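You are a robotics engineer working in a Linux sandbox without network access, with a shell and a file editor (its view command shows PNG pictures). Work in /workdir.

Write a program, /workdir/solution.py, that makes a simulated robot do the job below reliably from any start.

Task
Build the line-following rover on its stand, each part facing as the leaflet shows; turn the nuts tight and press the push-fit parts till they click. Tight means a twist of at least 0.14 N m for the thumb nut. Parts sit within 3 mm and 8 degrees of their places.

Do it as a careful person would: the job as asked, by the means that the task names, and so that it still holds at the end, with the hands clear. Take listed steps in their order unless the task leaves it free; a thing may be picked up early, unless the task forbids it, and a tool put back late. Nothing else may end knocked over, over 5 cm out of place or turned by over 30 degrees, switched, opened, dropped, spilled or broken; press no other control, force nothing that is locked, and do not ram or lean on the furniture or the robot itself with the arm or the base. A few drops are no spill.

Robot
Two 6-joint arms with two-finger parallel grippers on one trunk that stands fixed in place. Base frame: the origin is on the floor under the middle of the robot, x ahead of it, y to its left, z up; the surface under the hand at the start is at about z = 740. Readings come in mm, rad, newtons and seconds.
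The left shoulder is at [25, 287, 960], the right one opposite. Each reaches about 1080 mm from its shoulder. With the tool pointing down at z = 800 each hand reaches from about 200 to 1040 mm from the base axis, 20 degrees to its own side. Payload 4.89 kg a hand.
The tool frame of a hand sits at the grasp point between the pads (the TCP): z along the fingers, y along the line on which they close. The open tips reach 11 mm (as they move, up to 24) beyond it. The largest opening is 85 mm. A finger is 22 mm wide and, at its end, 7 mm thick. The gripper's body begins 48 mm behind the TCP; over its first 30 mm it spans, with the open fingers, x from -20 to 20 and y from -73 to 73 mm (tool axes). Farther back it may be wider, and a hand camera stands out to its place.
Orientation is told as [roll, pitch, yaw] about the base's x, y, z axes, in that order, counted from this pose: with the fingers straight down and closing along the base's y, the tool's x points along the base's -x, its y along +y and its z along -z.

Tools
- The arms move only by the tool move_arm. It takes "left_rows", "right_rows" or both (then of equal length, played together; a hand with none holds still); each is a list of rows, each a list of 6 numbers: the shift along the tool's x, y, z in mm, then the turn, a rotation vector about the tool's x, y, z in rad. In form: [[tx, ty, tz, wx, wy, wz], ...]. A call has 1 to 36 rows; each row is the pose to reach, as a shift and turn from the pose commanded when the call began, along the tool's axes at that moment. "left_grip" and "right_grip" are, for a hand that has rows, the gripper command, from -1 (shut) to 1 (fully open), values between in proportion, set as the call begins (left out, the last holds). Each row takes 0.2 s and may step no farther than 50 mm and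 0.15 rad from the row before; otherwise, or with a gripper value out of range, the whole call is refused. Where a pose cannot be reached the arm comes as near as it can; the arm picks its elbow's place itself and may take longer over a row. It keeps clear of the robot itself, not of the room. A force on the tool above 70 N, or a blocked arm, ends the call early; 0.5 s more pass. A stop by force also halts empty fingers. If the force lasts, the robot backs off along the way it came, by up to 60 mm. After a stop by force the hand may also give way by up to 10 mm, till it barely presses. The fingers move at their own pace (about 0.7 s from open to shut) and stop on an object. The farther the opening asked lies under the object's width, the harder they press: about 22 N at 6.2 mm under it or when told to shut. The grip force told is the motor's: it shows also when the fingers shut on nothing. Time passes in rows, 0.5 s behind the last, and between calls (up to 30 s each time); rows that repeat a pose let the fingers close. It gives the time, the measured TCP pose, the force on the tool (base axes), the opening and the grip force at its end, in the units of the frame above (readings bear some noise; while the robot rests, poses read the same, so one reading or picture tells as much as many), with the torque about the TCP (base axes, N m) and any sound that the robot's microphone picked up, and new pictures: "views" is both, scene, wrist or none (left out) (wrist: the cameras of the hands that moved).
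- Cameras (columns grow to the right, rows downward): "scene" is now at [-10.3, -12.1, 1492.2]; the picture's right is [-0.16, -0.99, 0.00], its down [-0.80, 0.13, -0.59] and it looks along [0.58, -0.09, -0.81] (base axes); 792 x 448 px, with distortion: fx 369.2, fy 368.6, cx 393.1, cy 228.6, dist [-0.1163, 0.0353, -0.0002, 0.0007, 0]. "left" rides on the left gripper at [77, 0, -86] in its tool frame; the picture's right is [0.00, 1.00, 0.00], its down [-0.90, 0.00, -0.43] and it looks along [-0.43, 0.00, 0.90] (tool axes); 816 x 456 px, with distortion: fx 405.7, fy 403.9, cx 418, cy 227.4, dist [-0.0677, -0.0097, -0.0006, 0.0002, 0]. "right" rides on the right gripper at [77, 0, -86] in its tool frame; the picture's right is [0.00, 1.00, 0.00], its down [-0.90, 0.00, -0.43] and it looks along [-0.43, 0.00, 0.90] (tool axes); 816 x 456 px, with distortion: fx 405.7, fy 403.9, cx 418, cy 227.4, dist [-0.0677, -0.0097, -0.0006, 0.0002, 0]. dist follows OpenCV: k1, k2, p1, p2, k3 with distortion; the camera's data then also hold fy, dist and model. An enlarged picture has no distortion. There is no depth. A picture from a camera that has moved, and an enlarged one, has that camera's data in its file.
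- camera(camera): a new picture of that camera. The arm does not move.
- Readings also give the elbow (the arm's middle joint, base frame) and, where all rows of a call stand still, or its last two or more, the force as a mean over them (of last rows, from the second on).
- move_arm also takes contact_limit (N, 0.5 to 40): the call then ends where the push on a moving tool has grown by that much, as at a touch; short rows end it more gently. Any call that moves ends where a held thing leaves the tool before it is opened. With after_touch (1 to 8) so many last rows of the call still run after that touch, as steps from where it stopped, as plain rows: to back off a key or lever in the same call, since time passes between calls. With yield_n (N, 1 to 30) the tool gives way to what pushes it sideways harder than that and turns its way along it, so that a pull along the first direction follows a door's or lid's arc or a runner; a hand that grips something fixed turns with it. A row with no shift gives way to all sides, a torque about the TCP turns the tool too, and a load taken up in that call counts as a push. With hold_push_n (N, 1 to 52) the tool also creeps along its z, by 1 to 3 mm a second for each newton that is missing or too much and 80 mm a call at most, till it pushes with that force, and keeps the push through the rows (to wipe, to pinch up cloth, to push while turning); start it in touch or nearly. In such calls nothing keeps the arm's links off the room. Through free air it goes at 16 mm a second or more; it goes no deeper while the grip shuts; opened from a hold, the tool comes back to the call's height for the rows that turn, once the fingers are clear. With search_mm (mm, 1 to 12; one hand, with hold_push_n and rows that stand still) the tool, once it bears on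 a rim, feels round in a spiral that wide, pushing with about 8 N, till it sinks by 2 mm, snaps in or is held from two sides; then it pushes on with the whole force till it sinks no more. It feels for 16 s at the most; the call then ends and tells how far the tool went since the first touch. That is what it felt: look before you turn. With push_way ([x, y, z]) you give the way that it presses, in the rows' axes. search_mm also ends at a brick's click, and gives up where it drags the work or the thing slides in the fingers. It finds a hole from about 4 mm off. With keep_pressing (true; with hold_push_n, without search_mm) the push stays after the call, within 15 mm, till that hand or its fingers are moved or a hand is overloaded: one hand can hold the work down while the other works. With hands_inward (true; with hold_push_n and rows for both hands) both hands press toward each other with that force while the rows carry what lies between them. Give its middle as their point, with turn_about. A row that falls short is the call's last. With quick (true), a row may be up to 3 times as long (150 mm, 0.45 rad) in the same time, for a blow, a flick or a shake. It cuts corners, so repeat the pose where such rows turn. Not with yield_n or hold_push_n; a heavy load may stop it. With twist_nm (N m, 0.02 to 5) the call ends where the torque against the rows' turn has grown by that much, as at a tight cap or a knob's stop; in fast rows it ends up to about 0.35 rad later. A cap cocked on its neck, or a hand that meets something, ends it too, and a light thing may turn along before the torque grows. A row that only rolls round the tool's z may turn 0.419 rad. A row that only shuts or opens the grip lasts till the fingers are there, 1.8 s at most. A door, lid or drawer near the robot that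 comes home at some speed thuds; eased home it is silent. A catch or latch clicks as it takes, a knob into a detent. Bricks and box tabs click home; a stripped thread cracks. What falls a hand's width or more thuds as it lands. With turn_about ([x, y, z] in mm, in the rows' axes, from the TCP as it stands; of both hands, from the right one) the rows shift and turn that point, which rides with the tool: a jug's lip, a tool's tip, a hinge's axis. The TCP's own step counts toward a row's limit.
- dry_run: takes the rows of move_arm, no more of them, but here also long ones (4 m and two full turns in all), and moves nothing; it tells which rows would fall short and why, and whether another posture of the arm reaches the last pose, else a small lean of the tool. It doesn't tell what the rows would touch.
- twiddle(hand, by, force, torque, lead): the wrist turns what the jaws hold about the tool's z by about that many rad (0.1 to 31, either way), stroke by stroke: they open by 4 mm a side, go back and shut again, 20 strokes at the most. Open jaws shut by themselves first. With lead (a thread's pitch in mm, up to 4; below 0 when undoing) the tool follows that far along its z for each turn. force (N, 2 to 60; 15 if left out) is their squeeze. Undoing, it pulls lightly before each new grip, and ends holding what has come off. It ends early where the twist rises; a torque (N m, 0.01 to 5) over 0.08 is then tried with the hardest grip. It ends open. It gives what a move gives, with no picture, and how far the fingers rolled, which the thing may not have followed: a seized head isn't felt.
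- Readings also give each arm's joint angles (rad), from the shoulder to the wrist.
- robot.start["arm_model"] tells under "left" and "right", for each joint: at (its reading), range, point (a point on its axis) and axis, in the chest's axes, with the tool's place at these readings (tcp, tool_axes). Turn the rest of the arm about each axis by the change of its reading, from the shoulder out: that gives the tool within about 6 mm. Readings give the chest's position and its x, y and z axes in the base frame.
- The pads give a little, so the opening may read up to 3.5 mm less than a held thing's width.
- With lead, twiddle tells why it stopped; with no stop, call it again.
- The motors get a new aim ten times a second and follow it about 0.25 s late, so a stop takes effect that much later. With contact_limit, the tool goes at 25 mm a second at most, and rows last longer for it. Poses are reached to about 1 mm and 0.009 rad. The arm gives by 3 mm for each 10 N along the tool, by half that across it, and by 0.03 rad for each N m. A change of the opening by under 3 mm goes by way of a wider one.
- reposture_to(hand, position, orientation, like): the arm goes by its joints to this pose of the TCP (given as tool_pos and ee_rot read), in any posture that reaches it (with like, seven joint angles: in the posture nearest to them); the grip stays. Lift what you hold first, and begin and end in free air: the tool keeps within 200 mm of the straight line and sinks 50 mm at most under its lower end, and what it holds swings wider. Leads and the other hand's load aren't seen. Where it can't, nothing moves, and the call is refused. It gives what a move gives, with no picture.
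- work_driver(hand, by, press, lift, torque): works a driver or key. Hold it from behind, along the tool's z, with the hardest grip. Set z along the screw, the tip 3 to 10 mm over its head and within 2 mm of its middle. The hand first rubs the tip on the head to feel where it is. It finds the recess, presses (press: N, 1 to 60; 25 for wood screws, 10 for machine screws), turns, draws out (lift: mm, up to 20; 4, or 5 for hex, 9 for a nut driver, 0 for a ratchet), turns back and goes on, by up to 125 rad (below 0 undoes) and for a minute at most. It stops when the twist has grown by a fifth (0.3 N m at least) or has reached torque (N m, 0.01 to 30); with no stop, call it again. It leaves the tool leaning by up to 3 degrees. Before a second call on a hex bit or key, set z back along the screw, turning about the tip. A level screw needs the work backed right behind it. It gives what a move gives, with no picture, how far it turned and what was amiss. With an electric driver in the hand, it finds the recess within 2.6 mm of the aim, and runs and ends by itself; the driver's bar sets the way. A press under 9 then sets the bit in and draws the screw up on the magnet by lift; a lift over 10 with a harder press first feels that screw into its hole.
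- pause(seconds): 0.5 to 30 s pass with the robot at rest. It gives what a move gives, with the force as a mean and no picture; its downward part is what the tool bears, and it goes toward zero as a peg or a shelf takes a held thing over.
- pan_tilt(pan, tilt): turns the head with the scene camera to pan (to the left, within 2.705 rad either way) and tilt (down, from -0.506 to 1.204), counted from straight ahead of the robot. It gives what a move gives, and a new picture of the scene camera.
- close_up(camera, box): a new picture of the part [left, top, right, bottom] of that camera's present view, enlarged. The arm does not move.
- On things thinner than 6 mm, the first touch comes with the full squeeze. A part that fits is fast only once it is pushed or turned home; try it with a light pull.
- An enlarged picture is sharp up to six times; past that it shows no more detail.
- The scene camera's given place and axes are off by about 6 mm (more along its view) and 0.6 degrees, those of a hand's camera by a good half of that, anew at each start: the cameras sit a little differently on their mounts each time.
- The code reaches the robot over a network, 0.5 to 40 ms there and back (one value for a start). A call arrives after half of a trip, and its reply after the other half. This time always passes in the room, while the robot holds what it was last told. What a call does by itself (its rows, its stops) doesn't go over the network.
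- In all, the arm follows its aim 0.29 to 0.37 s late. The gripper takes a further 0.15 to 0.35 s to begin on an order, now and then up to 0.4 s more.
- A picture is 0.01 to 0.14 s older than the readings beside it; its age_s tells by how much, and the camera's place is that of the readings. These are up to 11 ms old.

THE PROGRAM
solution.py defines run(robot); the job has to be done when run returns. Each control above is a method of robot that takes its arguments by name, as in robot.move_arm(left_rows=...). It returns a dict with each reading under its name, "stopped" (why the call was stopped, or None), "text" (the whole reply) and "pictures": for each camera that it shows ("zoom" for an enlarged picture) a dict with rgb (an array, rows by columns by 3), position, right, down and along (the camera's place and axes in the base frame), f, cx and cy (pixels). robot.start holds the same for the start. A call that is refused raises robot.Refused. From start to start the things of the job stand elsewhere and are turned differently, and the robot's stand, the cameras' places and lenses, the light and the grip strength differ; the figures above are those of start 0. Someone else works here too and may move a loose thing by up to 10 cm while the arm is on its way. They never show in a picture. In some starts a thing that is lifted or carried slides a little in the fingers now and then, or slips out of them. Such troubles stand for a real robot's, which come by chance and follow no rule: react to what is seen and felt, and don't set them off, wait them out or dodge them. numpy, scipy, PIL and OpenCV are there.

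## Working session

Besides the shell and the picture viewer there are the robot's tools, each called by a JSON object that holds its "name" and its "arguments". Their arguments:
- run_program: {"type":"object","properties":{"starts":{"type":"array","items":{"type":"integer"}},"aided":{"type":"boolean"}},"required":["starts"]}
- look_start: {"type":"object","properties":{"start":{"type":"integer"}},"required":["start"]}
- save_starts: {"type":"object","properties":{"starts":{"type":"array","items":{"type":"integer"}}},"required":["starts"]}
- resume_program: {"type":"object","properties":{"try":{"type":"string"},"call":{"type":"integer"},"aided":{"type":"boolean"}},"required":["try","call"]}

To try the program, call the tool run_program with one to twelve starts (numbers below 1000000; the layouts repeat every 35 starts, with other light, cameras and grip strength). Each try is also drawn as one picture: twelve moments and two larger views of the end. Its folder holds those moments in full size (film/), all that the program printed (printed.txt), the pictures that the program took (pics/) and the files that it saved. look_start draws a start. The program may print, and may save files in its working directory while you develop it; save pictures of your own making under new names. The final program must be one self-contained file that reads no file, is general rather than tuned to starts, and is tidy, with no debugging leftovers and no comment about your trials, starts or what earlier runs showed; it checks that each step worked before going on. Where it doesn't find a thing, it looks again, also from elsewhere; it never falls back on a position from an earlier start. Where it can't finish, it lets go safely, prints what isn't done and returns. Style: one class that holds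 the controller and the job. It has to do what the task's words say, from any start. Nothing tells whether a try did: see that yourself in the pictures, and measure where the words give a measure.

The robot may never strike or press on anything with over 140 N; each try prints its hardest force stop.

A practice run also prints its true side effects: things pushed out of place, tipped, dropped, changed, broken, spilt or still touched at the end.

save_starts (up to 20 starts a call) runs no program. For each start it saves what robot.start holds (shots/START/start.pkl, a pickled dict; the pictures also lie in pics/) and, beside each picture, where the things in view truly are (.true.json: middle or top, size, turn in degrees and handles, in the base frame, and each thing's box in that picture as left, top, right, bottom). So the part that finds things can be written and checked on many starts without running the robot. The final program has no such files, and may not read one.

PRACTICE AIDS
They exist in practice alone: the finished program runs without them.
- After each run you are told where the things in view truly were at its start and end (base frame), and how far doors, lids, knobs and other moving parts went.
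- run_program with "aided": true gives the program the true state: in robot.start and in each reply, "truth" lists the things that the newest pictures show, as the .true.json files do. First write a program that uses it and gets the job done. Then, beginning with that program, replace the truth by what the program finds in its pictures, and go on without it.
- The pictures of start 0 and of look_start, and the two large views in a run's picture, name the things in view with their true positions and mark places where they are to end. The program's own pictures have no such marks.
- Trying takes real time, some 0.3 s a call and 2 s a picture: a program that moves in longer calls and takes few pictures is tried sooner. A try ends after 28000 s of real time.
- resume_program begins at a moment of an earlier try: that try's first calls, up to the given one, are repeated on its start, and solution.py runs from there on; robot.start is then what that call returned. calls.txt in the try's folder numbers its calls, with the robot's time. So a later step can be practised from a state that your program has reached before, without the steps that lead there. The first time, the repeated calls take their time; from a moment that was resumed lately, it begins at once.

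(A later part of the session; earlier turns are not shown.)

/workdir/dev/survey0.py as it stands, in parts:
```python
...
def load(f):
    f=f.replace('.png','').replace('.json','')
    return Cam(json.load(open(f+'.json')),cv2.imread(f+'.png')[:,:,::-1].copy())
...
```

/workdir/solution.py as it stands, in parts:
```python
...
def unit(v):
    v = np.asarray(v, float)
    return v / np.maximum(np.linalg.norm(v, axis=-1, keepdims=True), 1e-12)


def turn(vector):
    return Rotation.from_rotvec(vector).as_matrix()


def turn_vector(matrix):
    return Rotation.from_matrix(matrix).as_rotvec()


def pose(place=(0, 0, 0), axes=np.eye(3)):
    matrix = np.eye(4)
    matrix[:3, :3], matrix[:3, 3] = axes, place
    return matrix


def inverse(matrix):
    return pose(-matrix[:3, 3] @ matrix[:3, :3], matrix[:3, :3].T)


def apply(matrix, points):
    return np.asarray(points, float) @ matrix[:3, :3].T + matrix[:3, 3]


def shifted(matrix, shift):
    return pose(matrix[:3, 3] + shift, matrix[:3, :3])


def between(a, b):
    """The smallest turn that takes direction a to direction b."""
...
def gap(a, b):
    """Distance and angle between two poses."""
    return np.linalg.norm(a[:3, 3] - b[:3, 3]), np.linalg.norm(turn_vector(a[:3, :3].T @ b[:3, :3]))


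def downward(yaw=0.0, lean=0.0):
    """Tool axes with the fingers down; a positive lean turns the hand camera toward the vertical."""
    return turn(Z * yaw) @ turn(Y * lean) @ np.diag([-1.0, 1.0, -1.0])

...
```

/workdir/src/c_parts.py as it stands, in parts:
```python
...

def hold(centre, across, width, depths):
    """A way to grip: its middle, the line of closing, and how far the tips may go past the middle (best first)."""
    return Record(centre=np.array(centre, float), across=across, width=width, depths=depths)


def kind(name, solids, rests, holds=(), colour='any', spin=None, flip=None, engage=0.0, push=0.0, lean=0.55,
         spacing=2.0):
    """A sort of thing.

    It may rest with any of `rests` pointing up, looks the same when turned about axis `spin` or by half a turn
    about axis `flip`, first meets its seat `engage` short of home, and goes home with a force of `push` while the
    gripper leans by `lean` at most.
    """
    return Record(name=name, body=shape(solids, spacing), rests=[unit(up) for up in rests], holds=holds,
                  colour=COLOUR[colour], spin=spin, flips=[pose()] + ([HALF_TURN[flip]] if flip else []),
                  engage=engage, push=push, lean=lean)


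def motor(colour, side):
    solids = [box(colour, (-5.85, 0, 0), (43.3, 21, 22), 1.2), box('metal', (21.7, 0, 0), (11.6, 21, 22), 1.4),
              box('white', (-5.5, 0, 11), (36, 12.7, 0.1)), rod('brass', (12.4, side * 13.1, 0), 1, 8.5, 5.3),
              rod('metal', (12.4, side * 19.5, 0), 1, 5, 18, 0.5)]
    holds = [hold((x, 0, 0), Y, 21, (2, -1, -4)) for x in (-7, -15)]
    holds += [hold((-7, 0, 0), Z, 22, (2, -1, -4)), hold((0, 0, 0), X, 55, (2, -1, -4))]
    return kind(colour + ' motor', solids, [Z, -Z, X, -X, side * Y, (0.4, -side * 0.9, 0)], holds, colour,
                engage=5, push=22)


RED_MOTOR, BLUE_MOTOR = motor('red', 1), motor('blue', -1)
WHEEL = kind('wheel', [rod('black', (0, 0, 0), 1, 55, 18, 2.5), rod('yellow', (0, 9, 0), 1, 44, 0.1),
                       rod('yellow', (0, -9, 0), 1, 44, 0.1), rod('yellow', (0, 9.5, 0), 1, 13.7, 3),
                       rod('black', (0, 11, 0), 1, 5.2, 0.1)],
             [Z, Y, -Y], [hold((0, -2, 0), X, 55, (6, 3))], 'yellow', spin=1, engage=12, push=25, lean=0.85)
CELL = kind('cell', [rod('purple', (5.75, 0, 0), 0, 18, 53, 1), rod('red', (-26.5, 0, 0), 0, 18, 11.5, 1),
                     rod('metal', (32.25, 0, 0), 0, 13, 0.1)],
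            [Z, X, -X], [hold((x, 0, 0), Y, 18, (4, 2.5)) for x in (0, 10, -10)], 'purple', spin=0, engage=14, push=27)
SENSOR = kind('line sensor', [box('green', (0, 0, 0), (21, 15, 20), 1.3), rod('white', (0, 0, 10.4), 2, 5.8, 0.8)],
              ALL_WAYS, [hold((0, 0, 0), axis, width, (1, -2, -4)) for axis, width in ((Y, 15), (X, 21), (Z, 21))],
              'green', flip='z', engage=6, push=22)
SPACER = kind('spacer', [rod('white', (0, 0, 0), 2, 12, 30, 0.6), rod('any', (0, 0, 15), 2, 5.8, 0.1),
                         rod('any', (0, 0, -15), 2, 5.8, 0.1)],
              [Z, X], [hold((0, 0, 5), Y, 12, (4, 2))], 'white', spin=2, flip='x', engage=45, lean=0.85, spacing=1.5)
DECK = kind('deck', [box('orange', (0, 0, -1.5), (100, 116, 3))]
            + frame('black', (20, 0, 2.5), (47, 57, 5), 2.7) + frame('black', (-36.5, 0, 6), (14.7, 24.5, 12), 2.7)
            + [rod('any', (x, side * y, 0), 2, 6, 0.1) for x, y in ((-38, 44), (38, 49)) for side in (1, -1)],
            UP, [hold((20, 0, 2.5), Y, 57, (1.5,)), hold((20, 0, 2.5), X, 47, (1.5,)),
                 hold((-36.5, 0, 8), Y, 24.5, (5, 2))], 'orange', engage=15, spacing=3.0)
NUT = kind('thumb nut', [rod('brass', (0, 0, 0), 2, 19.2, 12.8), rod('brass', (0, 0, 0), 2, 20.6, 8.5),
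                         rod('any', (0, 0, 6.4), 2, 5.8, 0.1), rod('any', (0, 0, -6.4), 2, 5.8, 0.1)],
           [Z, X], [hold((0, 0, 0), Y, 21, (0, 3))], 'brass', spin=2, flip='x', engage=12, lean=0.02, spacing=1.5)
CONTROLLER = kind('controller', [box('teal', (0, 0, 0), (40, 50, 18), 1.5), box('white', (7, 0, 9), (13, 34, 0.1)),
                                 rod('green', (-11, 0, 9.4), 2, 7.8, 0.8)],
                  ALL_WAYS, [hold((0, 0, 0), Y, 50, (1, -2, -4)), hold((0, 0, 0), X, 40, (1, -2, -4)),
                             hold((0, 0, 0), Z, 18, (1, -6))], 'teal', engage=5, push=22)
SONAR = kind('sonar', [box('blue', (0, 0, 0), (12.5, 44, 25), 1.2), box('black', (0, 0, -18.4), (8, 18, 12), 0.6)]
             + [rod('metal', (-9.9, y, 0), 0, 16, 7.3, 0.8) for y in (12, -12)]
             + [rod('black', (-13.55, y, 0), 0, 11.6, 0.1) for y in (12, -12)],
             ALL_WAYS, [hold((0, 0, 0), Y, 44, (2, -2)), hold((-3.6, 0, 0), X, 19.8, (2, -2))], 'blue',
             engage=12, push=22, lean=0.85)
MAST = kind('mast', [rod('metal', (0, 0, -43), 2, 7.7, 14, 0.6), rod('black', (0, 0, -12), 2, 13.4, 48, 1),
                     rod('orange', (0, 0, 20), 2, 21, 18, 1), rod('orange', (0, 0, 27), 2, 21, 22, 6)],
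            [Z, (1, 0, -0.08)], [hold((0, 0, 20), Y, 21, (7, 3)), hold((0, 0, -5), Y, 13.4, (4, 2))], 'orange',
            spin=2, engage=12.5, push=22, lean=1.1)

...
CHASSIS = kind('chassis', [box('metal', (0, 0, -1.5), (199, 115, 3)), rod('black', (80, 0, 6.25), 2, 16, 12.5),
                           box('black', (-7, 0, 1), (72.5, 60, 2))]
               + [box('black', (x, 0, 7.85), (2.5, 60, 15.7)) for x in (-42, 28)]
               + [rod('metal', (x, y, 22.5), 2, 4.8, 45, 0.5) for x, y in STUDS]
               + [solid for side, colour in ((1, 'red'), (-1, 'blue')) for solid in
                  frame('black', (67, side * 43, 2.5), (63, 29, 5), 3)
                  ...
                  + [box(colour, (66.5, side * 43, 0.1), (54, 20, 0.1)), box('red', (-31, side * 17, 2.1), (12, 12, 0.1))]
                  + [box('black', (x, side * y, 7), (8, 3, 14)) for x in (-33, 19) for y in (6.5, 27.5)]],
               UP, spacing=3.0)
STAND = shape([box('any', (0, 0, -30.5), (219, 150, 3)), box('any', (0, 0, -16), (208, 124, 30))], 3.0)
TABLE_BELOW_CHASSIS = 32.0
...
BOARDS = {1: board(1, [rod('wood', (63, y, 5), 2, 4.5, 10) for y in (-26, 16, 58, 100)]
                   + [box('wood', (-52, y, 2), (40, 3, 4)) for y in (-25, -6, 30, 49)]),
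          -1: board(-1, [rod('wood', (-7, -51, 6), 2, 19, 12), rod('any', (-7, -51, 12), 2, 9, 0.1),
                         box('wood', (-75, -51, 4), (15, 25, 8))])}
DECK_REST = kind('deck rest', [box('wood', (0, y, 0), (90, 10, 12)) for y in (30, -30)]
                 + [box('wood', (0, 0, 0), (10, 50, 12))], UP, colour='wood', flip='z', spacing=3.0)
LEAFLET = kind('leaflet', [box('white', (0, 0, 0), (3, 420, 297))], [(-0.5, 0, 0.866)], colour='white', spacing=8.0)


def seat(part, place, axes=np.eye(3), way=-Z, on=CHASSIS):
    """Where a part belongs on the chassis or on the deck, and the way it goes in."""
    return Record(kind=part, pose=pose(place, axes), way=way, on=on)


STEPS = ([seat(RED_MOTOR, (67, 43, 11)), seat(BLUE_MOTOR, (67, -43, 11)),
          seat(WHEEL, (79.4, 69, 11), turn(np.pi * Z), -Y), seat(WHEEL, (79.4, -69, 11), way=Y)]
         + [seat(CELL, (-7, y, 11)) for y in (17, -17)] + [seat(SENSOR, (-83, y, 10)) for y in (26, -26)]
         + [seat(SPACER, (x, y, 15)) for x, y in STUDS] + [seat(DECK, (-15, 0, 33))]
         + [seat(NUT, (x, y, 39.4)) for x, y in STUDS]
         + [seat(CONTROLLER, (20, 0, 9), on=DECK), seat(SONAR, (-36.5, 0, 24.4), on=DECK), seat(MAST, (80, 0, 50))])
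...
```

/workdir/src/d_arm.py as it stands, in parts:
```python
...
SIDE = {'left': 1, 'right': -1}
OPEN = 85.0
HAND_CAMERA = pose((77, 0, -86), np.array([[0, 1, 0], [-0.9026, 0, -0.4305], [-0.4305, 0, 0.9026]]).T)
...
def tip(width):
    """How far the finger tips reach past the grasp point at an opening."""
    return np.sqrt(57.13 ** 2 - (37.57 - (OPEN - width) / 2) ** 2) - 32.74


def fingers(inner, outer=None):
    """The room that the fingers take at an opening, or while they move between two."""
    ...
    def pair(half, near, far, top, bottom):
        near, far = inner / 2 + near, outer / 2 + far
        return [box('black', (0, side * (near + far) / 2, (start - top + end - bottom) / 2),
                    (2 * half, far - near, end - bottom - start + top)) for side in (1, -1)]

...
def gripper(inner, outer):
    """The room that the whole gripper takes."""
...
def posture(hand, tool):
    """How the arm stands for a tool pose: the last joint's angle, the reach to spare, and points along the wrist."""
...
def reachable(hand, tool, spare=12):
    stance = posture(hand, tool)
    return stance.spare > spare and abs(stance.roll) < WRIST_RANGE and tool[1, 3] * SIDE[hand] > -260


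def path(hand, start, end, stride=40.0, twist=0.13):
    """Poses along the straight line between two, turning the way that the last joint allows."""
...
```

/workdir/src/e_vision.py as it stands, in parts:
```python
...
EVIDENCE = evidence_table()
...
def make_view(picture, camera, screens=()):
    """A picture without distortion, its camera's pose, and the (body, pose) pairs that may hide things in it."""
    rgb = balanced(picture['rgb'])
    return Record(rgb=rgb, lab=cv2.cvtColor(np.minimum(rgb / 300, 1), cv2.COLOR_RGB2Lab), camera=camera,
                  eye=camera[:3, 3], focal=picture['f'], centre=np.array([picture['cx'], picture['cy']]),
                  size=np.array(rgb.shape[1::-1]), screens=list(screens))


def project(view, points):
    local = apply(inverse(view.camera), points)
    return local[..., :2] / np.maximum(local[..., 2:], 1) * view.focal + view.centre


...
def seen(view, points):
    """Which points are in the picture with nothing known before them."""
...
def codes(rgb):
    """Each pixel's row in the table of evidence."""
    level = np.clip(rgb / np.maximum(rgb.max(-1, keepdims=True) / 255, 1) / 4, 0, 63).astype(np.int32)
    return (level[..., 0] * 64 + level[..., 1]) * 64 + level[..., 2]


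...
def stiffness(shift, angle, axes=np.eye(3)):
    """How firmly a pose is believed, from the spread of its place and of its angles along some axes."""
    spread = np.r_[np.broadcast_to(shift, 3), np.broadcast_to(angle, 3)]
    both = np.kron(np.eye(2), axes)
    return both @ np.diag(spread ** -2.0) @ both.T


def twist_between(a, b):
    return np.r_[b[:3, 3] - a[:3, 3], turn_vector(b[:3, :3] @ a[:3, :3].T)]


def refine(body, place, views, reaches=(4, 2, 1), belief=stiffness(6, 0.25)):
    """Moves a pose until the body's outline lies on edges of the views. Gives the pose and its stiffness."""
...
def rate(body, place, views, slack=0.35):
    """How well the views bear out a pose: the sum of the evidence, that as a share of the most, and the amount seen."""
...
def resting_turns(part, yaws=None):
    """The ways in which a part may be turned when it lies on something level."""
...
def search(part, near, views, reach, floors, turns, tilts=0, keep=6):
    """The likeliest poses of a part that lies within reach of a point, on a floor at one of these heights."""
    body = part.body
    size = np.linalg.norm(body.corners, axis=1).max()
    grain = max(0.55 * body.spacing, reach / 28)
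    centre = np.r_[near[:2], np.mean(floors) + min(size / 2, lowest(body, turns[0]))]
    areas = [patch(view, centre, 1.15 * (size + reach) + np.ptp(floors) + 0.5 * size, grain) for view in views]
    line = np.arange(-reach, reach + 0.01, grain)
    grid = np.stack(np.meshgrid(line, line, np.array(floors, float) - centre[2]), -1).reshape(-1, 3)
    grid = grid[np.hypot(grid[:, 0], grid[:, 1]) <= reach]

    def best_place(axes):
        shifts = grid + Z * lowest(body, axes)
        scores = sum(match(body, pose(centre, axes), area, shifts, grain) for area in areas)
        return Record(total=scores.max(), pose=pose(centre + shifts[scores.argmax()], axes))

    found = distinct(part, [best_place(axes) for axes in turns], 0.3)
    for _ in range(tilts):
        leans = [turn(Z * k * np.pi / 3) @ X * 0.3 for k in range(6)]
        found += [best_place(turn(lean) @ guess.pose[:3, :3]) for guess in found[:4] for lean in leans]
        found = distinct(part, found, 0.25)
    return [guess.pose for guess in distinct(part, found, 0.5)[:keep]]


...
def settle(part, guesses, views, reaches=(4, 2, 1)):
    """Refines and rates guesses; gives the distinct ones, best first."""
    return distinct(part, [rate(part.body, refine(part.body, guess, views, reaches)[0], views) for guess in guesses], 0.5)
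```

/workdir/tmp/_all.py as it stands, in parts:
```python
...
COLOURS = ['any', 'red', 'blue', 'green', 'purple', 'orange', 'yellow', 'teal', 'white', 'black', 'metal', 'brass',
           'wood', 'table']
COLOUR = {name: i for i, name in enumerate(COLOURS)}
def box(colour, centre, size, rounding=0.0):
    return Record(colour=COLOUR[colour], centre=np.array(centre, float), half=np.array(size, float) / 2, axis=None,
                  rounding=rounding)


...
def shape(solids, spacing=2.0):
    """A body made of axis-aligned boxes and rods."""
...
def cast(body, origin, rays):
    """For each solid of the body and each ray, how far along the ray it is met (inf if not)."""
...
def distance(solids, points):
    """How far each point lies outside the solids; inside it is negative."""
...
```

View /workdir/tmp/m.png

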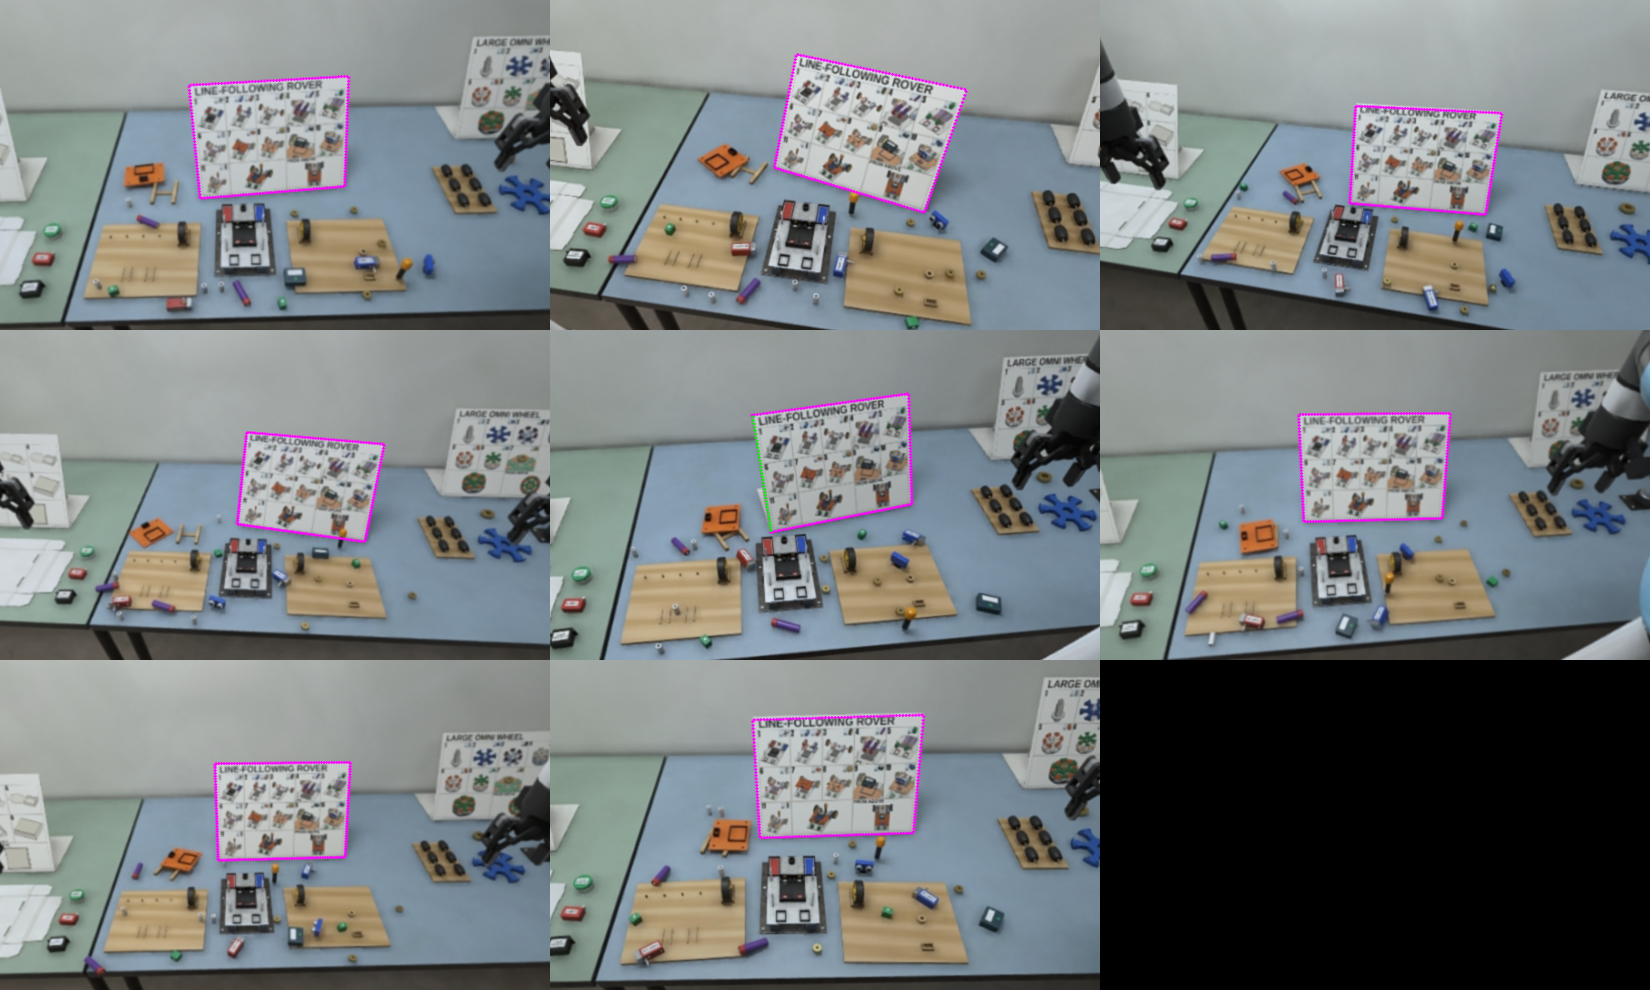

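```bash
cd /workdir && python - <<'EOF'
s=open('/workdir/src/c_parts.py').read()
a=s.index('def hold('); b=s.index('def kind(')
s=s[:a]+'''def hold(centre, across, width, face, depth):
    """A way to grip: its middle, the line of closing, the width, the size of the face that the pads may touch,
    and how far past the middle the tips go at best."""
    lines = [np.linspace(-size / 2, size / 2, 11 if size else 1) for size in face]
    return Record(centre=np.array(centre, float), across=across, width=width, depth=depth,
                  touch=np.array(list(itertools.product(*lines))))


'''+s[b:]
s=s.replace("""    holds = [hold((x, 0, 0), Y, 21, (2, -1, -4)) for x in (-7, -15)]
    holds += [hold((-7, 0, 0), Z, 22, (2, -1, -4)), hold((0, 0, 0), X, 55, (2, -1, -4))]""",
"""    holds = [hold((x, 0, 0), Y, 21, (22, 0, 19), 2) for x in (-7, -15)]
    holds += [hold((-7, 0, 0), Z, 22, (22, 18, 0), 2), hold((0, 0, 0), X, 55, (0, 18, 19), 2)]""")
s=s.replace("[hold((0, -2, 0), X, 55, (6, 3))]","[hold((0, -3, 0), X, 55, (0, 8, 0), 6)]")
s=s.replace("""            [Z, X, -X], [hold((x, 0, 0), Y, 18, (4, 2.5)) for x in (0, 10, -10)], 'purple', spin=0, engage=14, push=27)""",
"""            [Z, X, -X], [hold((x, 0, 0), Y, 18, (30, 0, 0), 4.5) for x in (0, 12, -12)], 'purple',
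            spin=0, engage=14, push=27)""")
s=s.replace("""ALL_WAYS, [hold((0, 0, 0), axis, width, (1, -2, -4)) for axis, width in ((Y, 15), (X, 21), (Z, 21))],
              'green',""","""ALL_WAYS, [hold((0, 0, 0), Y, 15, (18, 0, 17), 1), hold((0, 0, 0), X, 21, (0, 12, 17), 1),
                         hold((0, 0, 0.4), Z, 20.8, (4, 4, 0), 4)],
              'green',""")
s=s.replace("""[Z, X], [hold((0, 0, 5), Y, 12, (4, 2))], 'white', spin=2, flip='x', engage=45, lean=0.85, spacing=1.5)""",
"""[Z, X], [hold((0, 0, 5), Y, 12, (0, 0, 18), 4), hold((0, 0, -2), Y, 12, (0, 0, 24), 2)], 'white',
              spin=2, flip='x', engage=45, spacing=1.5)""")
s=s.replace("""UP, [hold((20, 0, 2.5), Y, 57, (1.5,)), hold((20, 0, 2.5), X, 47, (1.5,)),
                 hold((-36.5, 0, 8), Y, 24.5, (5, 2))], 'orange', engage=15, spacing=3.0)""",
"""UP, [hold((20, 0, 2.5), Y, 57, (40, 0, 5), 1.7), hold((-36.5, 0, 6), Y, 24.5, (14, 0, 12), 4),
                 hold((20, 0, 2.5), X, 47, (0, 40, 5), 1.7), hold((-36.5, 0, 6), X, 14.7, (0, 24, 12), 4)], 'orange',
            engage=15, spacing=3.0)""")
s=s.replace("""[Z, X], [hold((0, 0, 0), Y, 21, (0, 3))], 'brass', spin=2, flip='x', engage=12, lean=0.02, spacing=1.5)""",
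"""[Z, X], [hold((0, 0, 0), Y, 21, (0, 0, 10), 3)], 'brass', spin=2, flip='x', engage=12, lean=0.05, spacing=1.5)""")
s=s.replace("""ALL_WAYS, [hold((0, 0, 0), Y, 50, (1, -2, -4)), hold((0, 0, 0), X, 40, (1, -2, -4)),
                             hold((0, 0, 0), Z, 18, (1, -6))], 'teal',""","""ALL_WAYS, [hold((0, 0, 0), Y, 50, (36, 0, 15), 1), hold((0, 0, 0), X, 40, (0, 46, 15), 1),
                             hold((0, 0, 0), Z, 18, (36, 46, 0), 1)], 'teal',""")
s=s.replace("""ALL_WAYS, [hold((0, 0, 0), Y, 44, (2, -2)), hold((-3.6, 0, 0), X, 19.8, (2, -2))], 'blue',
             engage=12,""","""ALL_WAYS, [hold((0, 0, 0), Y, 44, (10, 0, 22), 3), hold((-3.6, 0, 0), X, 19.8, (0, 22, 8), 4)],
             'blue', engage=12,""")
s=s.replace("""[hold((0, 0, 20), Y, 21, (7, 3)), hold((0, 0, -5), Y, 13.4, (4, 2))], 'orange',
            spin=2,""","""[hold((0, 0, 20), Y, 21, (0, 0, 16), 7), hold((0, 0, -5), Y, 13.4, (0, 0, 24), 4)],
            'orange', spin=2,""")
s=s.replace("(3, 420, 297)","(3, 426, 303)")
s=s.replace("""STAND = shape([box('any', (0, 0, -30.5), (219, 150, 3)), box('any', (0, 0, -16), (208, 124, 30))], 3.0)""",
"""STAND = kind('stand', [box('any', (0, 0, -30.5), (219, 150, 3)), box('any', (0, 0, -17), (208, 124, 27))], UP, spacing=3.0)""")
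s=s.replace("""def seat(part, place, axes=np.eye(3), way=-Z, on=CHASSIS):""","""def seat(part, place, axes=np.eye(3), way=-Z, on='chassis'):""").replace("on=DECK","on='deck'")
s+='''

def thing(part, place):
    """A thing of some kind at a pose in the room."""
    return Record(kind=part, body=part.body, pose=place)


def size_of(body):
    return np.linalg.norm(body.skin, axis=1).max()
'''
open('/workdir/src/c_parts.py','w').write(s)

s=open('/workdir/src/d_arm.py').read()
s+='''

def clearance(hand, tool, opening, points, floor, load=None):
    """How near the arm, with its fingers between two openings and with its load, comes to the points or the floor."""
    solids, joints = gripper(*opening), posture(hand, tool).joints
    local = apply(inverse(tool), points)
    local = local[(np.abs(local[:, :2]) < 120).all(1) & (local[:, 2] < 50)]
    gaps = [distance(solids, local).min(initial=25), joints[:, 2].min() - 65 - floor,
            tool[2, 3] + min(s.centre @ tool[2, :3] - s.half @ np.abs(tool[2, :3]) for s in solids) - floor]
    high = points[points[:, 2] > joints[:, 2].min() - 100]
    gaps.append(np.linalg.norm(high[:, None] - joints, axis=2).min(initial=200) - 65)
    if load:
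        place = tool @ load.pose
        near = apply(inverse(place), points)
        gaps += [distance(load.body.solids, near[(np.abs(near) < 100).all(1)]).min(initial=25),
                 apply(place, load.body.corners)[:, 2].min() - floor]
    return min(gaps)


def grips(part):
    """The ways to hold a part, each with the tool's pose in the part's frame and a cost."""
    found = []
    for rank, way in enumerate(part.holds):
        for sign, angle, less in itertools.product((1, -1), np.arange(24) * np.pi / 12, (0, 1.5, 3, 5, 7, 9)):
            across, depth = sign * way.across, way.depth - less
            along = turn(across * angle) @ np.roll(way.across, 1)
            axes = np.c_[np.cross(across, along), across, along]
            touch = way.touch @ axes
            bite = np.minimum(depth - touch[:, 2], 11 - np.abs(touch[:, 0])).max()
            if bite >= 2:
                tool = pose(way.centre + along * (depth - tip(way.width)), axes)
                found.append(Record(tool=tool, width=way.width, cost=0.3 * rank + 0.15 * less + 0.5 * max(4 - bite, 0)))
    return found


def lean_of(tool):
    return np.arccos(np.clip(-tool[2, 2], -1, 1))


def cheapest(options, extra):
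    """The least total and its option among (cost, option) pairs; `extra` is slow, so it is asked only if need be."""
    least, best = np.inf, None
    for cost, option in sorted(options, key=lambda pair: pair[0]):
        if cost >= least:
            break
        total = cost + extra(option)
        if total < least:
            least, best = total, option
    return least, best
'''
open('/workdir/src/d_arm.py','w').write(s)

s=open('/workdir/src/e_vision.py').read()
s=s.replace("size = np.linalg.norm(body.corners, axis=1).max()","size = size_of(body)")
s+='''

def covered(view, solids_at):
    """The pixels that some (solid, pose) pairs take up."""
    mask = np.zeros(view.size[::-1], np.uint8)
    signs = np.array(list(itertools.product((1, -1), repeat=3)))
    for solid, place in solids_at:
        corners = project(view, apply(place, solid.centre + signs * (solid.half + 1.5)))
        cv2.fillConvexPoly(mask, cv2.convexHull(np.clip(corners, -5000, 5000).astype(np.int32)), 1)
    return mask > 0


def hints(view, part, known):
    """Where a picture has the part's colour, or for a shiny part any contrast, that no known thing accounts for."""
    shiny = COLOURS[part.colour] in ('white', 'brass')
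    solids = [(solid, t.pose) for t in known for solid in t.body.solids]
    alike = (part.colour, COLOUR['white'], COLOUR['metal'], COLOUR['any']) if shiny else (part.colour, COLOUR['white'])
    heat = np.maximum(EVIDENCE[codes(view.rgb), part.colour], 0)
    heat[covered(view, [pair for pair in solids if pair[0].colour in alike])] = 0
    if shiny:
        lab = np.clip(view.lab * 2 + (0, 128, 128), 0, 255).astype(np.uint8)
        contrast = np.linalg.norm(lab.astype(np.float32) - cv2.medianBlur(lab, int(view.focal / 16) * 2 + 1), axis=2)
        contrast[covered(view, [pair for pair in solids if pair[0].colour != COLOUR['wood'] or pair[0].half.max() < 60])] = 0
        heat = np.maximum(heat / 2, np.clip(contrast / 30 - 0.15, 0, 1))
    shown = ~covered(view, [(solid, place) for body, place in view.screens for solid in body.solids])
    return np.dstack([heat * shown, shown]).astype(np.float32)


def spots(part, views, known, middle, extent, heights, most):
    """The places in an area, at some heights, where the views agree best that the part may be."""
    lines = [np.arange(-half, half, 2.5) + centre for centre, half in zip(middle, extent)]
    images, found = [hints(view, part, known) for view in views], []
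    for height in heights:
        grid = np.stack(np.meshgrid(*lines, height), -1)[:, :, 0]
        total = sum(cv2.remap(image, project(view, grid).astype(np.float32), None, cv2.INTER_LINEAR)
                    for view, image in zip(views, images))
        heat = cv2.GaussianBlur(total[..., 0] / (total[..., 1] + 0.3), (0, 0), max(size_of(part.body) / 12, 1.6))
        peaks = (heat == cv2.dilate(heat, np.ones((9, 9)))) & (heat > 0.07)
        found += zip(heat[peaks], grid[peaks])
    kept = []
    for _, place in sorted(found, key=lambda pair: -pair[0]):
        if all(np.hypot(*(place - other)[:2]) > 0.7 * size_of(part.body) for other in kept):
            kept.append(place)
    return kept[:most]


def best_views(views, point, radius, count=3):
    """The views that show all round a point from nearest."""
    ring = point + radius * np.array([(0, 0, 0), X, -X, Y, -Y, Z])
    shown = [(seen(view, ring).mean(), view) for view in views]
    shown.sort(key=lambda pair: np.linalg.norm(pair[1].eye - point) / (pair[0] + 0.01))
    return [view for share, view in shown[:count] if share > 0.6]


def hand_eye(views, fits):
    """From fits of one fixed body in several views: the error of the camera's mount, and the body's true pose."""
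    first = fits[0][0]
    normal, right = np.diag(np.r_[np.zeros(6), np.full(3, 5.0 ** -2), np.full(3, 0.01 ** -2)]), np.zeros(12)
    for view, (place, firmness) in zip(views, fits):
        axes = view.camera[:3, :3]
        swing = np.cross(axes.T, place[:3, 3] - view.eye).T
        effect = np.block([[np.eye(3), np.zeros((3, 3)), -axes, -swing], [np.zeros((3, 3)), np.eye(3), np.zeros((3, 3)), -axes]])
        weight = np.linalg.inv(np.linalg.inv(firmness) + np.linalg.inv(stiffness(0.15, 0.001)))
        normal += effect.T @ weight @ effect
        right += effect.T @ weight @ twist_between(first, place)
    body_shift, body_turn, mount_shift, mount_turn = np.linalg.solve(normal, right).reshape(4, 3)
    return pose(mount_shift, turn(mount_turn)), pose(first[:3, 3] + body_shift, turn(body_turn) @ first[:3, :3])
'''
open('/workdir/src/e_vision.py','w').write(s)
EOF
cat > src/f_job.py <<'EOF'


# ---------------------------------------------------------------- the job

HEADROOM = 105.0                    # above the table, nothing loose reaches this high
WORK_AREA = (70, 0, 0), (330, 560)  # its middle in the chassis' frame, and half its length and width
ON_LEVEL = stiffness((20, 20, 1), (0.005, 0.005, 0.2))
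FOUND = 0.2                         # the least share of evidence for a part to count as seen


class RoverBuilder:
    """Moves the arms, keeps track of where everything is, and builds the rover."""

    def __init__(self, robot):
        self.robot, self.state = robot, robot.start
        self.mounts = {hand: HAND_CAMERA for hand in SIDE}
        self.table = 740.0
        self.bases = {}      # the chassis and, once it is on, the deck, each with the parts fitted to it
        self.furniture = []  # the stand, the boards, the deck's rest and the leaflet
        self.loose = []      # the parts that lie about
        self.load = None     # the part in a hand, with its pose in the tool's frame
        self.to_do = list(STEPS)

    # ------------------------------------------------------------ moving

    def tool(self, hand):
        axes = Rotation.from_euler('xyz', self.state[hand + '_ee_rot']).as_matrix() @ downward()
        return pose(self.state[hand + '_tool_pos'], axes)

    def width(self, hand):
        return self.state[hand + '_width']

    def play(self, hand, poses, opening=None, **options):
        """Moves through poses, counted from where the hand stands. False if something stopped it."""
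        if opening is not None:
            options[hand + '_grip'] = float(np.clip(2 * opening / OPEN - 1, -1, 1))
        base = self.tool(hand)
        for first in range(0, len(poses), 22):
            batch = poses[first:first + 22]
            steps = [inverse(base) @ goal for goal in batch]
            rows = [np.round(np.r_[step[:3, 3], turn_vector(step[:3, :3])], 5).tolist() for step in steps]
            self.state, base = self.robot.move_arm(**{hand + '_rows': rows}, **options), batch[-1]
            if self.state['stopped']:
                return False
        return True

    def move(self, hand, goal, opening=None, stride=40.0, **options):
        return self.play(hand, path(hand, self.tool(hand), goal, stride) + [goal], opening, **options)

    def stay(self, hand, rows, opening=None, **options):
        return self.play(hand, [self.tool(hand)] * rows, opening, **options)

    def home_in(self, hand, goal, within):
        """Moves gently to a pose and takes out what is left of the error."""
        for _ in range(4):
            shift, angle = gap(self.tool(hand), goal)
            if shift < within and angle < 0.006:
                break
            if not self.move(hand, goal, stride=10, contact_limit=6):
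                return False
        return True

    def travel(self, hand, goal, opening=None):
        """Goes to a pose by a way that keeps clear of everything."""
        start, points = self.tool(hand), self.obstacles()
        span = (0, OPEN) if opening is not None else (self.width(hand),) * 2
        far = np.hypot(*(goal - start)[:2, 3]) > 70

        def room(tool, floor):
            return clearance(hand, tool, span, points, floor, self.load) if reachable(hand, tool, 3) else -np.inf

        enough, best, most = min(15, room(start, self.table) - 2, room(goal, self.table) - 2), None, -np.inf
        for rise, back in sorted(itertools.product((0, 30, 60, 110, 180, 260), (0, 70, 160)), key=sum):
            height = max(start[2, 3], goal[2, 3]) + rise
            up, over = (shifted(p, (height - p[2, 3]) * Z - back * X) for p in (start, goal))
            legs = [path(hand, a, b) for a, b in ((start, up), (up, over), (over, goal))]
            floors = self.table, self.table + (HEADROOM - 15) * (far and not self.load), self.table
            least = min(room(tool, floor) for leg, floor in zip(legs, floors) for tool in leg)
            if least > most:
                best, most = legs[0] + legs[1] + legs[2], least
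            if least >= enough:
                break
        if most < min(enough, 3):
            return False
        return self.play(hand, best + [goal], opening) and gap(self.tool(hand), goal)[0] < 10

    def back_off(self, hand, length=55):
        return self.move(hand, self.tool(hand) @ pose(-length * Z), stride=20)

    def park(self, hand):
        goal = pose((480, SIDE[hand] * 500, 1080), downward())
        if gap(self.tool(hand), goal)[0] > 20 and not self.travel(hand, goal, OPEN):
            raise RuntimeError(f'the {hand} arm finds no way back')

    def use(self, hand):
        """Makes room for one hand by parking the other."""
        self.park('left' if hand == 'right' else 'right')

    # ------------------------------------------------------------ what is where

    @property
    def chassis(self):
        return self.bases['chassis'].pose

    def fixed(self):
        return list(self.bases.values()) + self.furniture

    def known(self, without=None):
        return self.fixed() + [t for t in self.loose if t is not without]

    def forget(self, part):
        self.loose = [t for t in self.loose if t is not part]

    def obstacles(self, things=None):
        things = self.known() if things is None else things
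        points = np.concatenate([np.empty((0, 3))] + [apply(t.pose, t.body.skin) for t in things])
        return points[points[:, 2] > self.table + 2]

    def relief(self, things, middle, extent):
        """A grid over an area, each point raised to the top of the things there."""
        lines = [np.arange(-half, half + 1, 6.0) + centre for centre, half in zip(middle, extent)]
        grid = np.stack(np.meshgrid(*lines, self.table, indexing='ij'), -1)[:, :, 0]
        points = self.obstacles(things)
        cells = np.round((points[:, :2] - grid[0, 0, :2]) / 6).astype(int)
        inside = ((cells >= 0) & (cells < grid.shape[:2])).all(1)
        np.maximum.at(grid[..., 2], tuple(cells[inside].T), points[inside, 2])
        return grid

    def floors(self, point, radius):
        """The heights at which something may rest near a point."""
        tops = self.relief([t for t in self.fixed() if t.kind is not LEAFLET], point, (radius, radius))[..., 2]
        low, high = np.percentile(tops, (5, 90))
        return np.linspace(low, high, int((high - low) / 5 + 0.5) + 1)

    def missing(self, part):
        return sum(step.kind is part for step in self.to_do) - sum(t.kind is part for t in self.loose)

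    # ------------------------------------------------------------ looking

    def picture(self, camera, centre, half):
        """An enlarged picture about a pixel, `half` rows up and down, with its camera's pose as given."""
        size = np.array(self.robot.start['pictures'][camera]['rgb'].shape[1::-1])
        half = size * np.clip(half / size[1], 0.1, 0.5)
        centre = np.clip(centre, half, size - half)
        frame_box = [int(round(v)) for v in np.r_[centre - half, centre + half]]
        picture = self.robot.close_up(camera=camera, box=frame_box)['pictures']['zoom']
        axes = Rotation.from_matrix(np.transpose([picture[way] for way in ('right', 'down', 'along')])).as_matrix()
        return picture, pose(picture['position'], axes)

    def look(self, hand, point, radius, screens=()):
        """A view of what lies within a radius of a point, by a hand's camera from where it stands."""
        lens, tool = self.robot.start['pictures'][hand], self.tool(hand)
        local = apply(inverse(tool @ self.mounts[hand]), point)
        scale = lens['f'] / local[2]
        picture, given = self.picture(hand, local[:2] * scale + (lens['cx'], lens['cy']), radius * scale)
        tool[:3, :3] = given[:3, :3] @ HAND_CAMERA[:3, :3].T
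        view = make_view(picture, tool @ self.mounts[hand],
                         [(shape(fingers(self.width(hand)), 50), tool)] + [(t.body, t.pose) for t in screens])
        view.tool = tool
        return view

    def go_and_look(self, hand, point, radius, cost, ranges=(220, 290, 370), without=None):
        """Looks at a point from the place that costs least and gives a free sight. None if there is none."""
        others = [t for t in self.known(without) if np.hypot(*(t.pose[:3, 3] - point)[:2]) < size_of(t.body) + 120]
        points, options = self.obstacles(), []
        for far, yaw, lean in itertools.product(ranges, np.arange(-4, 4) * np.pi / 4, (0.35, 0, -0.3, -0.6)):
            axes = downward(yaw, lean)
            tool = pose(point - axes @ apply(HAND_CAMERA, far * Z), axes)
            if reachable(hand, tool):
                options.append((cost(tool, axes @ HAND_CAMERA[:3, 2]) + (far - ranges[0]) / 250, tool))

        def hindrance(tool):
            if clearance(hand, tool, (OPEN, OPEN), points, self.table + HEADROOM - 20) < 20:
                return np.inf
            eye = apply(tool, HAND_CAMERA[:3, 3])
            depths = [cast(t.body, apply(inverse(t.pose), eye), unit([point - eye]) @ t.pose[:3, :3]).min() for t in others]
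            return 2.0 * (min(depths, default=np.inf) < np.linalg.norm(point - eye) - 15)

        self.use(hand)
        tool = cheapest(options, hindrance)[1]
        if tool is None or not self.travel(hand, tool, OPEN):
            return None
        return self.look(hand, point, radius, [t for t in others if t.kind not in BOARDS.values()] if without else ())

    def look_anew(self, hand, point, radius, views, **options):
        """Adds a view of a point from a direction unlike those of the views so far."""
        roll = posture(hand, self.tool(hand)).roll
        wanted = 0.75 if len(views) < 2 else 1.3

        def cost(tool, sight):
            novelty = min((np.arccos(np.clip(sight @ unit(point - v.eye), -1, 1)) for v in views), default=wanted)
            slant = np.arccos(-sight[2])
            return (3 * max(wanted - novelty, 0) + 0.1 * abs(posture(hand, tool).roll - roll)
                    + abs(slant - 0.45) * (1.0 if len(views) < 2 else 0.2))

        view = self.go_and_look(hand, point, radius, cost, **options)
        if view:
            views.append(view)
        return view

    def hand_for(self, point):
        return 'left' if point[1] > 0 else 'right'

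    # ------------------------------------------------------------ getting to know the room

    def find_stand(self):
        """Finds the chassis and the leaflet, roughly, with the head's camera."""
        square = resting_turns(CHASSIS, np.arange(-0.3, 0.31, 0.1))
        for pan in (0.0, 0.35, -0.35):
            self.state = self.robot.pan_tilt(pan=pan, tilt=0.8)
            lens = self.state['pictures']['scene']
            view = make_view(*self.picture('scene', np.array([lens['cx'], lens['cy']]), 0.4 * lens['f']))
            height = self.table + TABLE_BELOW_CHASSIS
            guesses = [guess for spot in spots(CHASSIS, [view], [], (700, 0), (300, 450), [height], 5)
                       for guess in search(CHASSIS, spot, [view], 70, [height - 3], square, keep=1)]
            fits = [rate(CHASSIS.body, refine(CHASSIS.body, guess, [view], (8, 4, 2), ON_LEVEL)[0], [view])
                    for guess in guesses]
            best = max(fits, key=lambda fit: fit.total, default=None)
            if best and best.share > FOUND:
                break
        else:
            raise RuntimeError('the chassis is nowhere to be seen')
        self.bases['chassis'] = thing(CHASSIS, best.pose)
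        behind = apply(self.chassis, (250, -110, 0))
        self.state = self.robot.pan_tilt(pan=float(np.arctan2(behind[1], behind[0])), tilt=0.65)
        view = make_view(*self.picture('scene', np.array([lens['cx'], lens['cy']]), 0.45 * lens['f']))
        leaflet = search(LEAFLET, behind, [view], 170, [self.table], resting_turns(LEAFLET, np.arange(-0.8, 0.81, 0.1)))[0]
        self.furniture = [thing(LEAFLET, refine(LEAFLET.body, leaflet, [view], (24, 12, 6), ON_LEVEL)[0])]

    def calibrate(self, hand):
        """Measures how a hand's camera sits on its mount by looking at the chassis from several sides."""
        views, fits, tried = [], [], []

        def cost(tool, sight):
            return 0.6 * (1 + sight[2]) - min((gap(tool, other)[1] for other in tried), default=-lean_of(tool))

        while len(views) < 5 and len(tried) < 9:
            view = self.go_and_look(hand, apply(self.chassis, (5, 0, 0)), 200, cost, (190, 240, 300))
            tried.append(self.tool(hand))
            if not view:
                continue
            guess = fits[0][0] if fits else search(CHASSIS, self.chassis[:3, 3], [view], 30, [self.chassis[2, 3] - 3],
                                                   [self.chassis[:3, :3]])[0]
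            fit = refine(CHASSIS.body, guess, [view], (8, 5, 2.5, 1.2, 0.7))
            if rate(CHASSIS.body, fit[0], [view]).share > 0.35:
                views.append(view)
                fits.append(fit)
        if len(views) < 3:
            raise RuntimeError(f'the {hand} camera gets too few views of the chassis')
        error, place = hand_eye(views, fits)
        self.mounts[hand] = self.mounts[hand] @ error
        self.bases['chassis'].pose = pose(place[:3, 3], between(place[:3, 2], Z) @ place[:3, :3])
        self.table = place[2, 3] - TABLE_BELOW_CHASSIS

    def sweep(self, hand, slant=0.0):
        """Views from above of a hand's side of the work area."""
        views = []
        for row, x in enumerate((265, 140, 15, -110)):
            for y in (140, 350)[::1 if row % 2 else -1]:
                point = apply(self.chassis, (x, SIDE[hand] * y, -TABLE_BELOW_CHASSIS))
                views.append(self.go_and_look(hand, point, 400, lambda tool, sight: abs(np.arccos(-sight[2]) - slant)
                                              + gap(tool, pose(axes=downward(0, 0.35 - slant)))[1], (320, 400, 480)))
        return [view for view in views if view]

    def find_furniture(self, views):
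        leaflet = self.furniture[0]
        leaflet.pose = refine(LEAFLET.body, leaflet.pose, views, (12, 6, 3), ON_LEVEL)[0]
        self.furniture.append(thing(STAND, self.chassis))
        for side, part in BOARDS.items():
            near = apply(self.chassis, (-50, side * 244, -24))
            chosen = sorted(views, key=lambda view: np.linalg.norm(view.eye - near))[:5]
            guess = search(part, near, chosen, 60, [self.table], resting_turns(part, np.arange(-0.3, 0.31, 0.05)))[0]
            self.furniture.append(thing(part, refine(part.body, guess, chosen, (10, 5, 2), ON_LEVEL)[0]))

    def identify(self, part, views, places, count, reach=None):
        """Tries the part at some places; gives up to `count` things that are well borne out and not yet known."""
        size, fits = size_of(part.body), []
        for place in places:
            chosen = best_views(views, place, min(size, 30))
            if chosen:
                guesses = search(part, place, chosen, reach or 8 + 0.5 * size, self.floors(place, size + (reach or 0)),
                                 resting_turns(part), tilts=1, keep=3)
                fits += settle(part, guesses, chosen)[:1]
        found = []
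        for fit in sorted(fits, key=lambda fit: -fit.share):
            core = apply(fit.pose, part.body.centre[:1])
            taken = any(distance(t.body.solids, apply(inverse(t.pose), core))[0] < 1.5 for t in self.known() + found)
            if fit.share > FOUND and not taken and len(found) < count:
                found.append(thing(part, fit.pose))
        return found

    def find_parts(self, part, views, middle, extent):
        """Adds to the loose parts the missing ones of a kind that the views show within an area."""
        count = self.missing(part)
        if count > 0:
            heights = [self.table + 12] + [self.table + 72] * (part is MAST) + [self.table + 36] * (part in (SONAR, WHEEL))
            places = spots(part, views, self.known(), middle, extent, heights, 2 * count + 4)
            self.loose += self.identify(part, views, places, count)

    def survey(self):
        for hand in SIDE:
            self.park(hand)
        self.find_stand()
        views = []
        for hand in ('right', 'left'):
            self.calibrate(hand)
            views += self.sweep(hand)
        self.find_furniture(views)
        middle, extent = apply(self.chassis, WORK_AREA[0]), WORK_AREA[1]
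        self.find_parts(DECK, views, middle, extent)
        places = spots(DECK_REST, views, self.known(), middle, extent, [self.table + 12], 4)
        self.furniture += self.identify(DECK_REST, views, places, 1, reach=60)
        for part in (CONTROLLER, RED_MOTOR, BLUE_MOTOR, SONAR, WHEEL, CELL, MAST, SENSOR, NUT, SPACER):
            self.find_parts(part, views, middle, extent)
EOF
sed -i "s/               UP, spacing=3.0)\nSTAND/XX/" src/c_parts.py && python - <<'EOF'
s=open('/workdir/src/c_parts.py').read()
s=s.replace("""for x in (-33, 19) for y in (6.5, 27.5)]],
               UP, spacing=3.0)""","""for x in (-29, 19) for y in (6.5, 27.5)]],
               UP, colour='black', spacing=3.0)""")
open('/workdir/src/c_parts.py','w').write(s)
EOF
cat > dev/build.py <<'EOF'
"""build.py [devfile ...]: writes solution.py from src plus optional dev tails"""
import glob,sys
src=''.join(open(f).read() for f in sorted(glob.glob('/workdir/src/[a-z]_*.py')))
for f in sys.argv[1:]: src+='\n\n'+open(f).read()
compile(src,'solution.py','exec'); open('/workdir/solution.py','w').write(src); print(src.count('\n'),'lines')
EOF
cat > dev/tail_survey.py <<'EOF'
import pickle,time,traceback
np.set_printoptions(precision=2,suppress=True,linewidth=160)
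def run(robot):
    b=RoverBuilder(robot); log=[]; look=b.look; t0=time.time()
    def logged(hand,point,radius,screens=()):
        v=look(hand,point,radius,screens); log.append(dict(hand=hand,tool=v.tool,width=b.width(hand),pic=b._pic,point=point,radius=radius)); return v
    pic=b.picture
    def picl(*a):
        r=pic(*a); b._pic=r[0]; return r
    b.look=logged; b.picture=picl
    try:
        b.survey()
        print('chassis',b.chassis[:3,3],turn_vector(b.chassis[:3,:3]),'t',round(time.time()-t0),b.state['time'])
        for h in SIDE: e=inverse(HAND_CAMERA)@b.mounts[h]; print(h,e[:3,3],turn_vector(e[:3,:3])*1000)
        print('missing',[(s.kind.name) for s in STEPS if b.missing(s.kind)>0])
    except Exception: traceback.print_exc()
    pickle.dump(dict(log=log,mounts=b.mounts,table=b.table,things=[(t.kind.name,t.pose) for t in b.known()]),open('log.pkl','wb'))
EOF
python dev/build.py dev/tail_survey.py
```

```text
1195 lines
```

{"name": "run_program", "arguments": {"starts": [0]}}

```text
start 0: the program ran to its end; ended at 11 s after 7 calls; force stops 0; side effects: none; picture: runs/009_start0/film.png
truly, at the start (base frame, mm): long spacer middle [440.0, 47.0, 755.0], turned -31.0 degrees; long spacer middle [716.0, 307.0, 755.0], turned 11.0 degrees; long spacer middle [451.0, 333.0, 763.0], turned 57.0 degrees; long spacer middle [437.0, 86.0, 755.0], turned 141.0 degrees; top deck middle [841.0, 284.0, 755.0], turned -81.0 degrees; gear motor middle [400.0, 141.0, 750.0], turned -52.0 degrees; rover wheel middle [590.0, 145.0, 776.0], turned -174.0 degrees; line sensor middle [436.0, 295.0, 758.0], turned -158.0 degrees; gear motor middle [495.0, -305.0, 759.0], turned -179.0 degrees; rover wheel middle [590.0, -165.0, 776.0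], turned -175.0 degrees; line sensor middle [397.0, -91.0, 750.0], turned -79.0 degrees; battery cell middle [644.0, 245.0, 757.0], turned 152.0 degrees; battery cell middle [426.0, 0.0, 749.0], turned -65.0 degrees; thumb nut middle [669.0, -150.0, 746.0], turned -95.0 degrees; thumb nut middle [555.0, -357.0, 754.0], turned 36.0 degrees; thumb nut middle [677.0, -315.0, 746.0], turned -126.0 degrees
truly, at the end (base frame, mm): long spacer middle [440.0, 47.0, 755.0], turned -31.0 degrees; long spacer middle [716.0, 307.0, 755.0], turned 11.0 degrees; long spacer middle [451.0, 333.0, 763.0], turned 57.0 degrees; long spacer middle [437.0, 86.0, 755.0], turned 141.0 degrees; top deck middle [841.0, 284.0, 755.0], turned -81.0 degrees; gear motor middle [400.0, 141.0, 750.0], turned -52.0 degrees; rover wheel middle [590.0, 145.0, 776.0], turned -174.0 degrees; line sensor middle [436.0, 295.0, 758.0], turned -158.0 degrees; gear motor middle [495.0, -305.0, 759.0], turned -179.0 degrees; rover wheel middle [590.0, -165.0, 776.0], turned -175.0 degrees; line sensor middle [397.0, -91.0, 750.0], turned -79.0 degrees; battery cell middle [644.0, 245.0, 757.0], turned 152.0 degrees; battery cell middle [426.0, 0.0, 749.0], turned -65.0 degrees; thumb nut middle [669.0, -150.0, 746.0], turned -95.0 degrees; thumb nut middle [555.0, -357.0, 754.0], turned 36.0 degrees; thumb nut middle [677.0, -315.0, 746.0], turned -126.0 degrees
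Traceback (most recent call last):
  File "solution.py", line 1190, in run
    b.survey()
    ~~~~~~~~^^
  File "solution.py", line 1168, in survey
    self.calibrate(hand)
    ~~~~~~~~~~~~~~^^^^^^
  File "solution.py", line 1100, in calibrate
    view = self.go_and_look(hand, apply(self.chassis, (5, 0, 0)), 200, cost, (190, 240, 300))
  File "solution.py", line 1043, in go_and_look
    if tool is None or not self.travel(hand, tool, OPEN):
                           ~~~~~~~~~~~^^^^^^^^^^^^^^^^^^
  File "solution.py", line 947, in travel
    return self.play(hand, best + [goal], opening) and gap(self.tool(hand), goal)[0] < 10
           ~~~~~~~~~^^^^^^^^^^^^^^^^^^^^^^^^^^^^^^
  File "solution.py", line 904, in play
    self.state, base = self.robot.move_arm(**{hand + '_rows': rows}, **options), batch[-1]
                       ~~~~~~~~~~~~~~~~~~~^^^^^^^^^^^^^^^^^^^^^^^^^^^^^^^^^^^^^
Refused: row 2 steps farther than a row can; nothing moved
```

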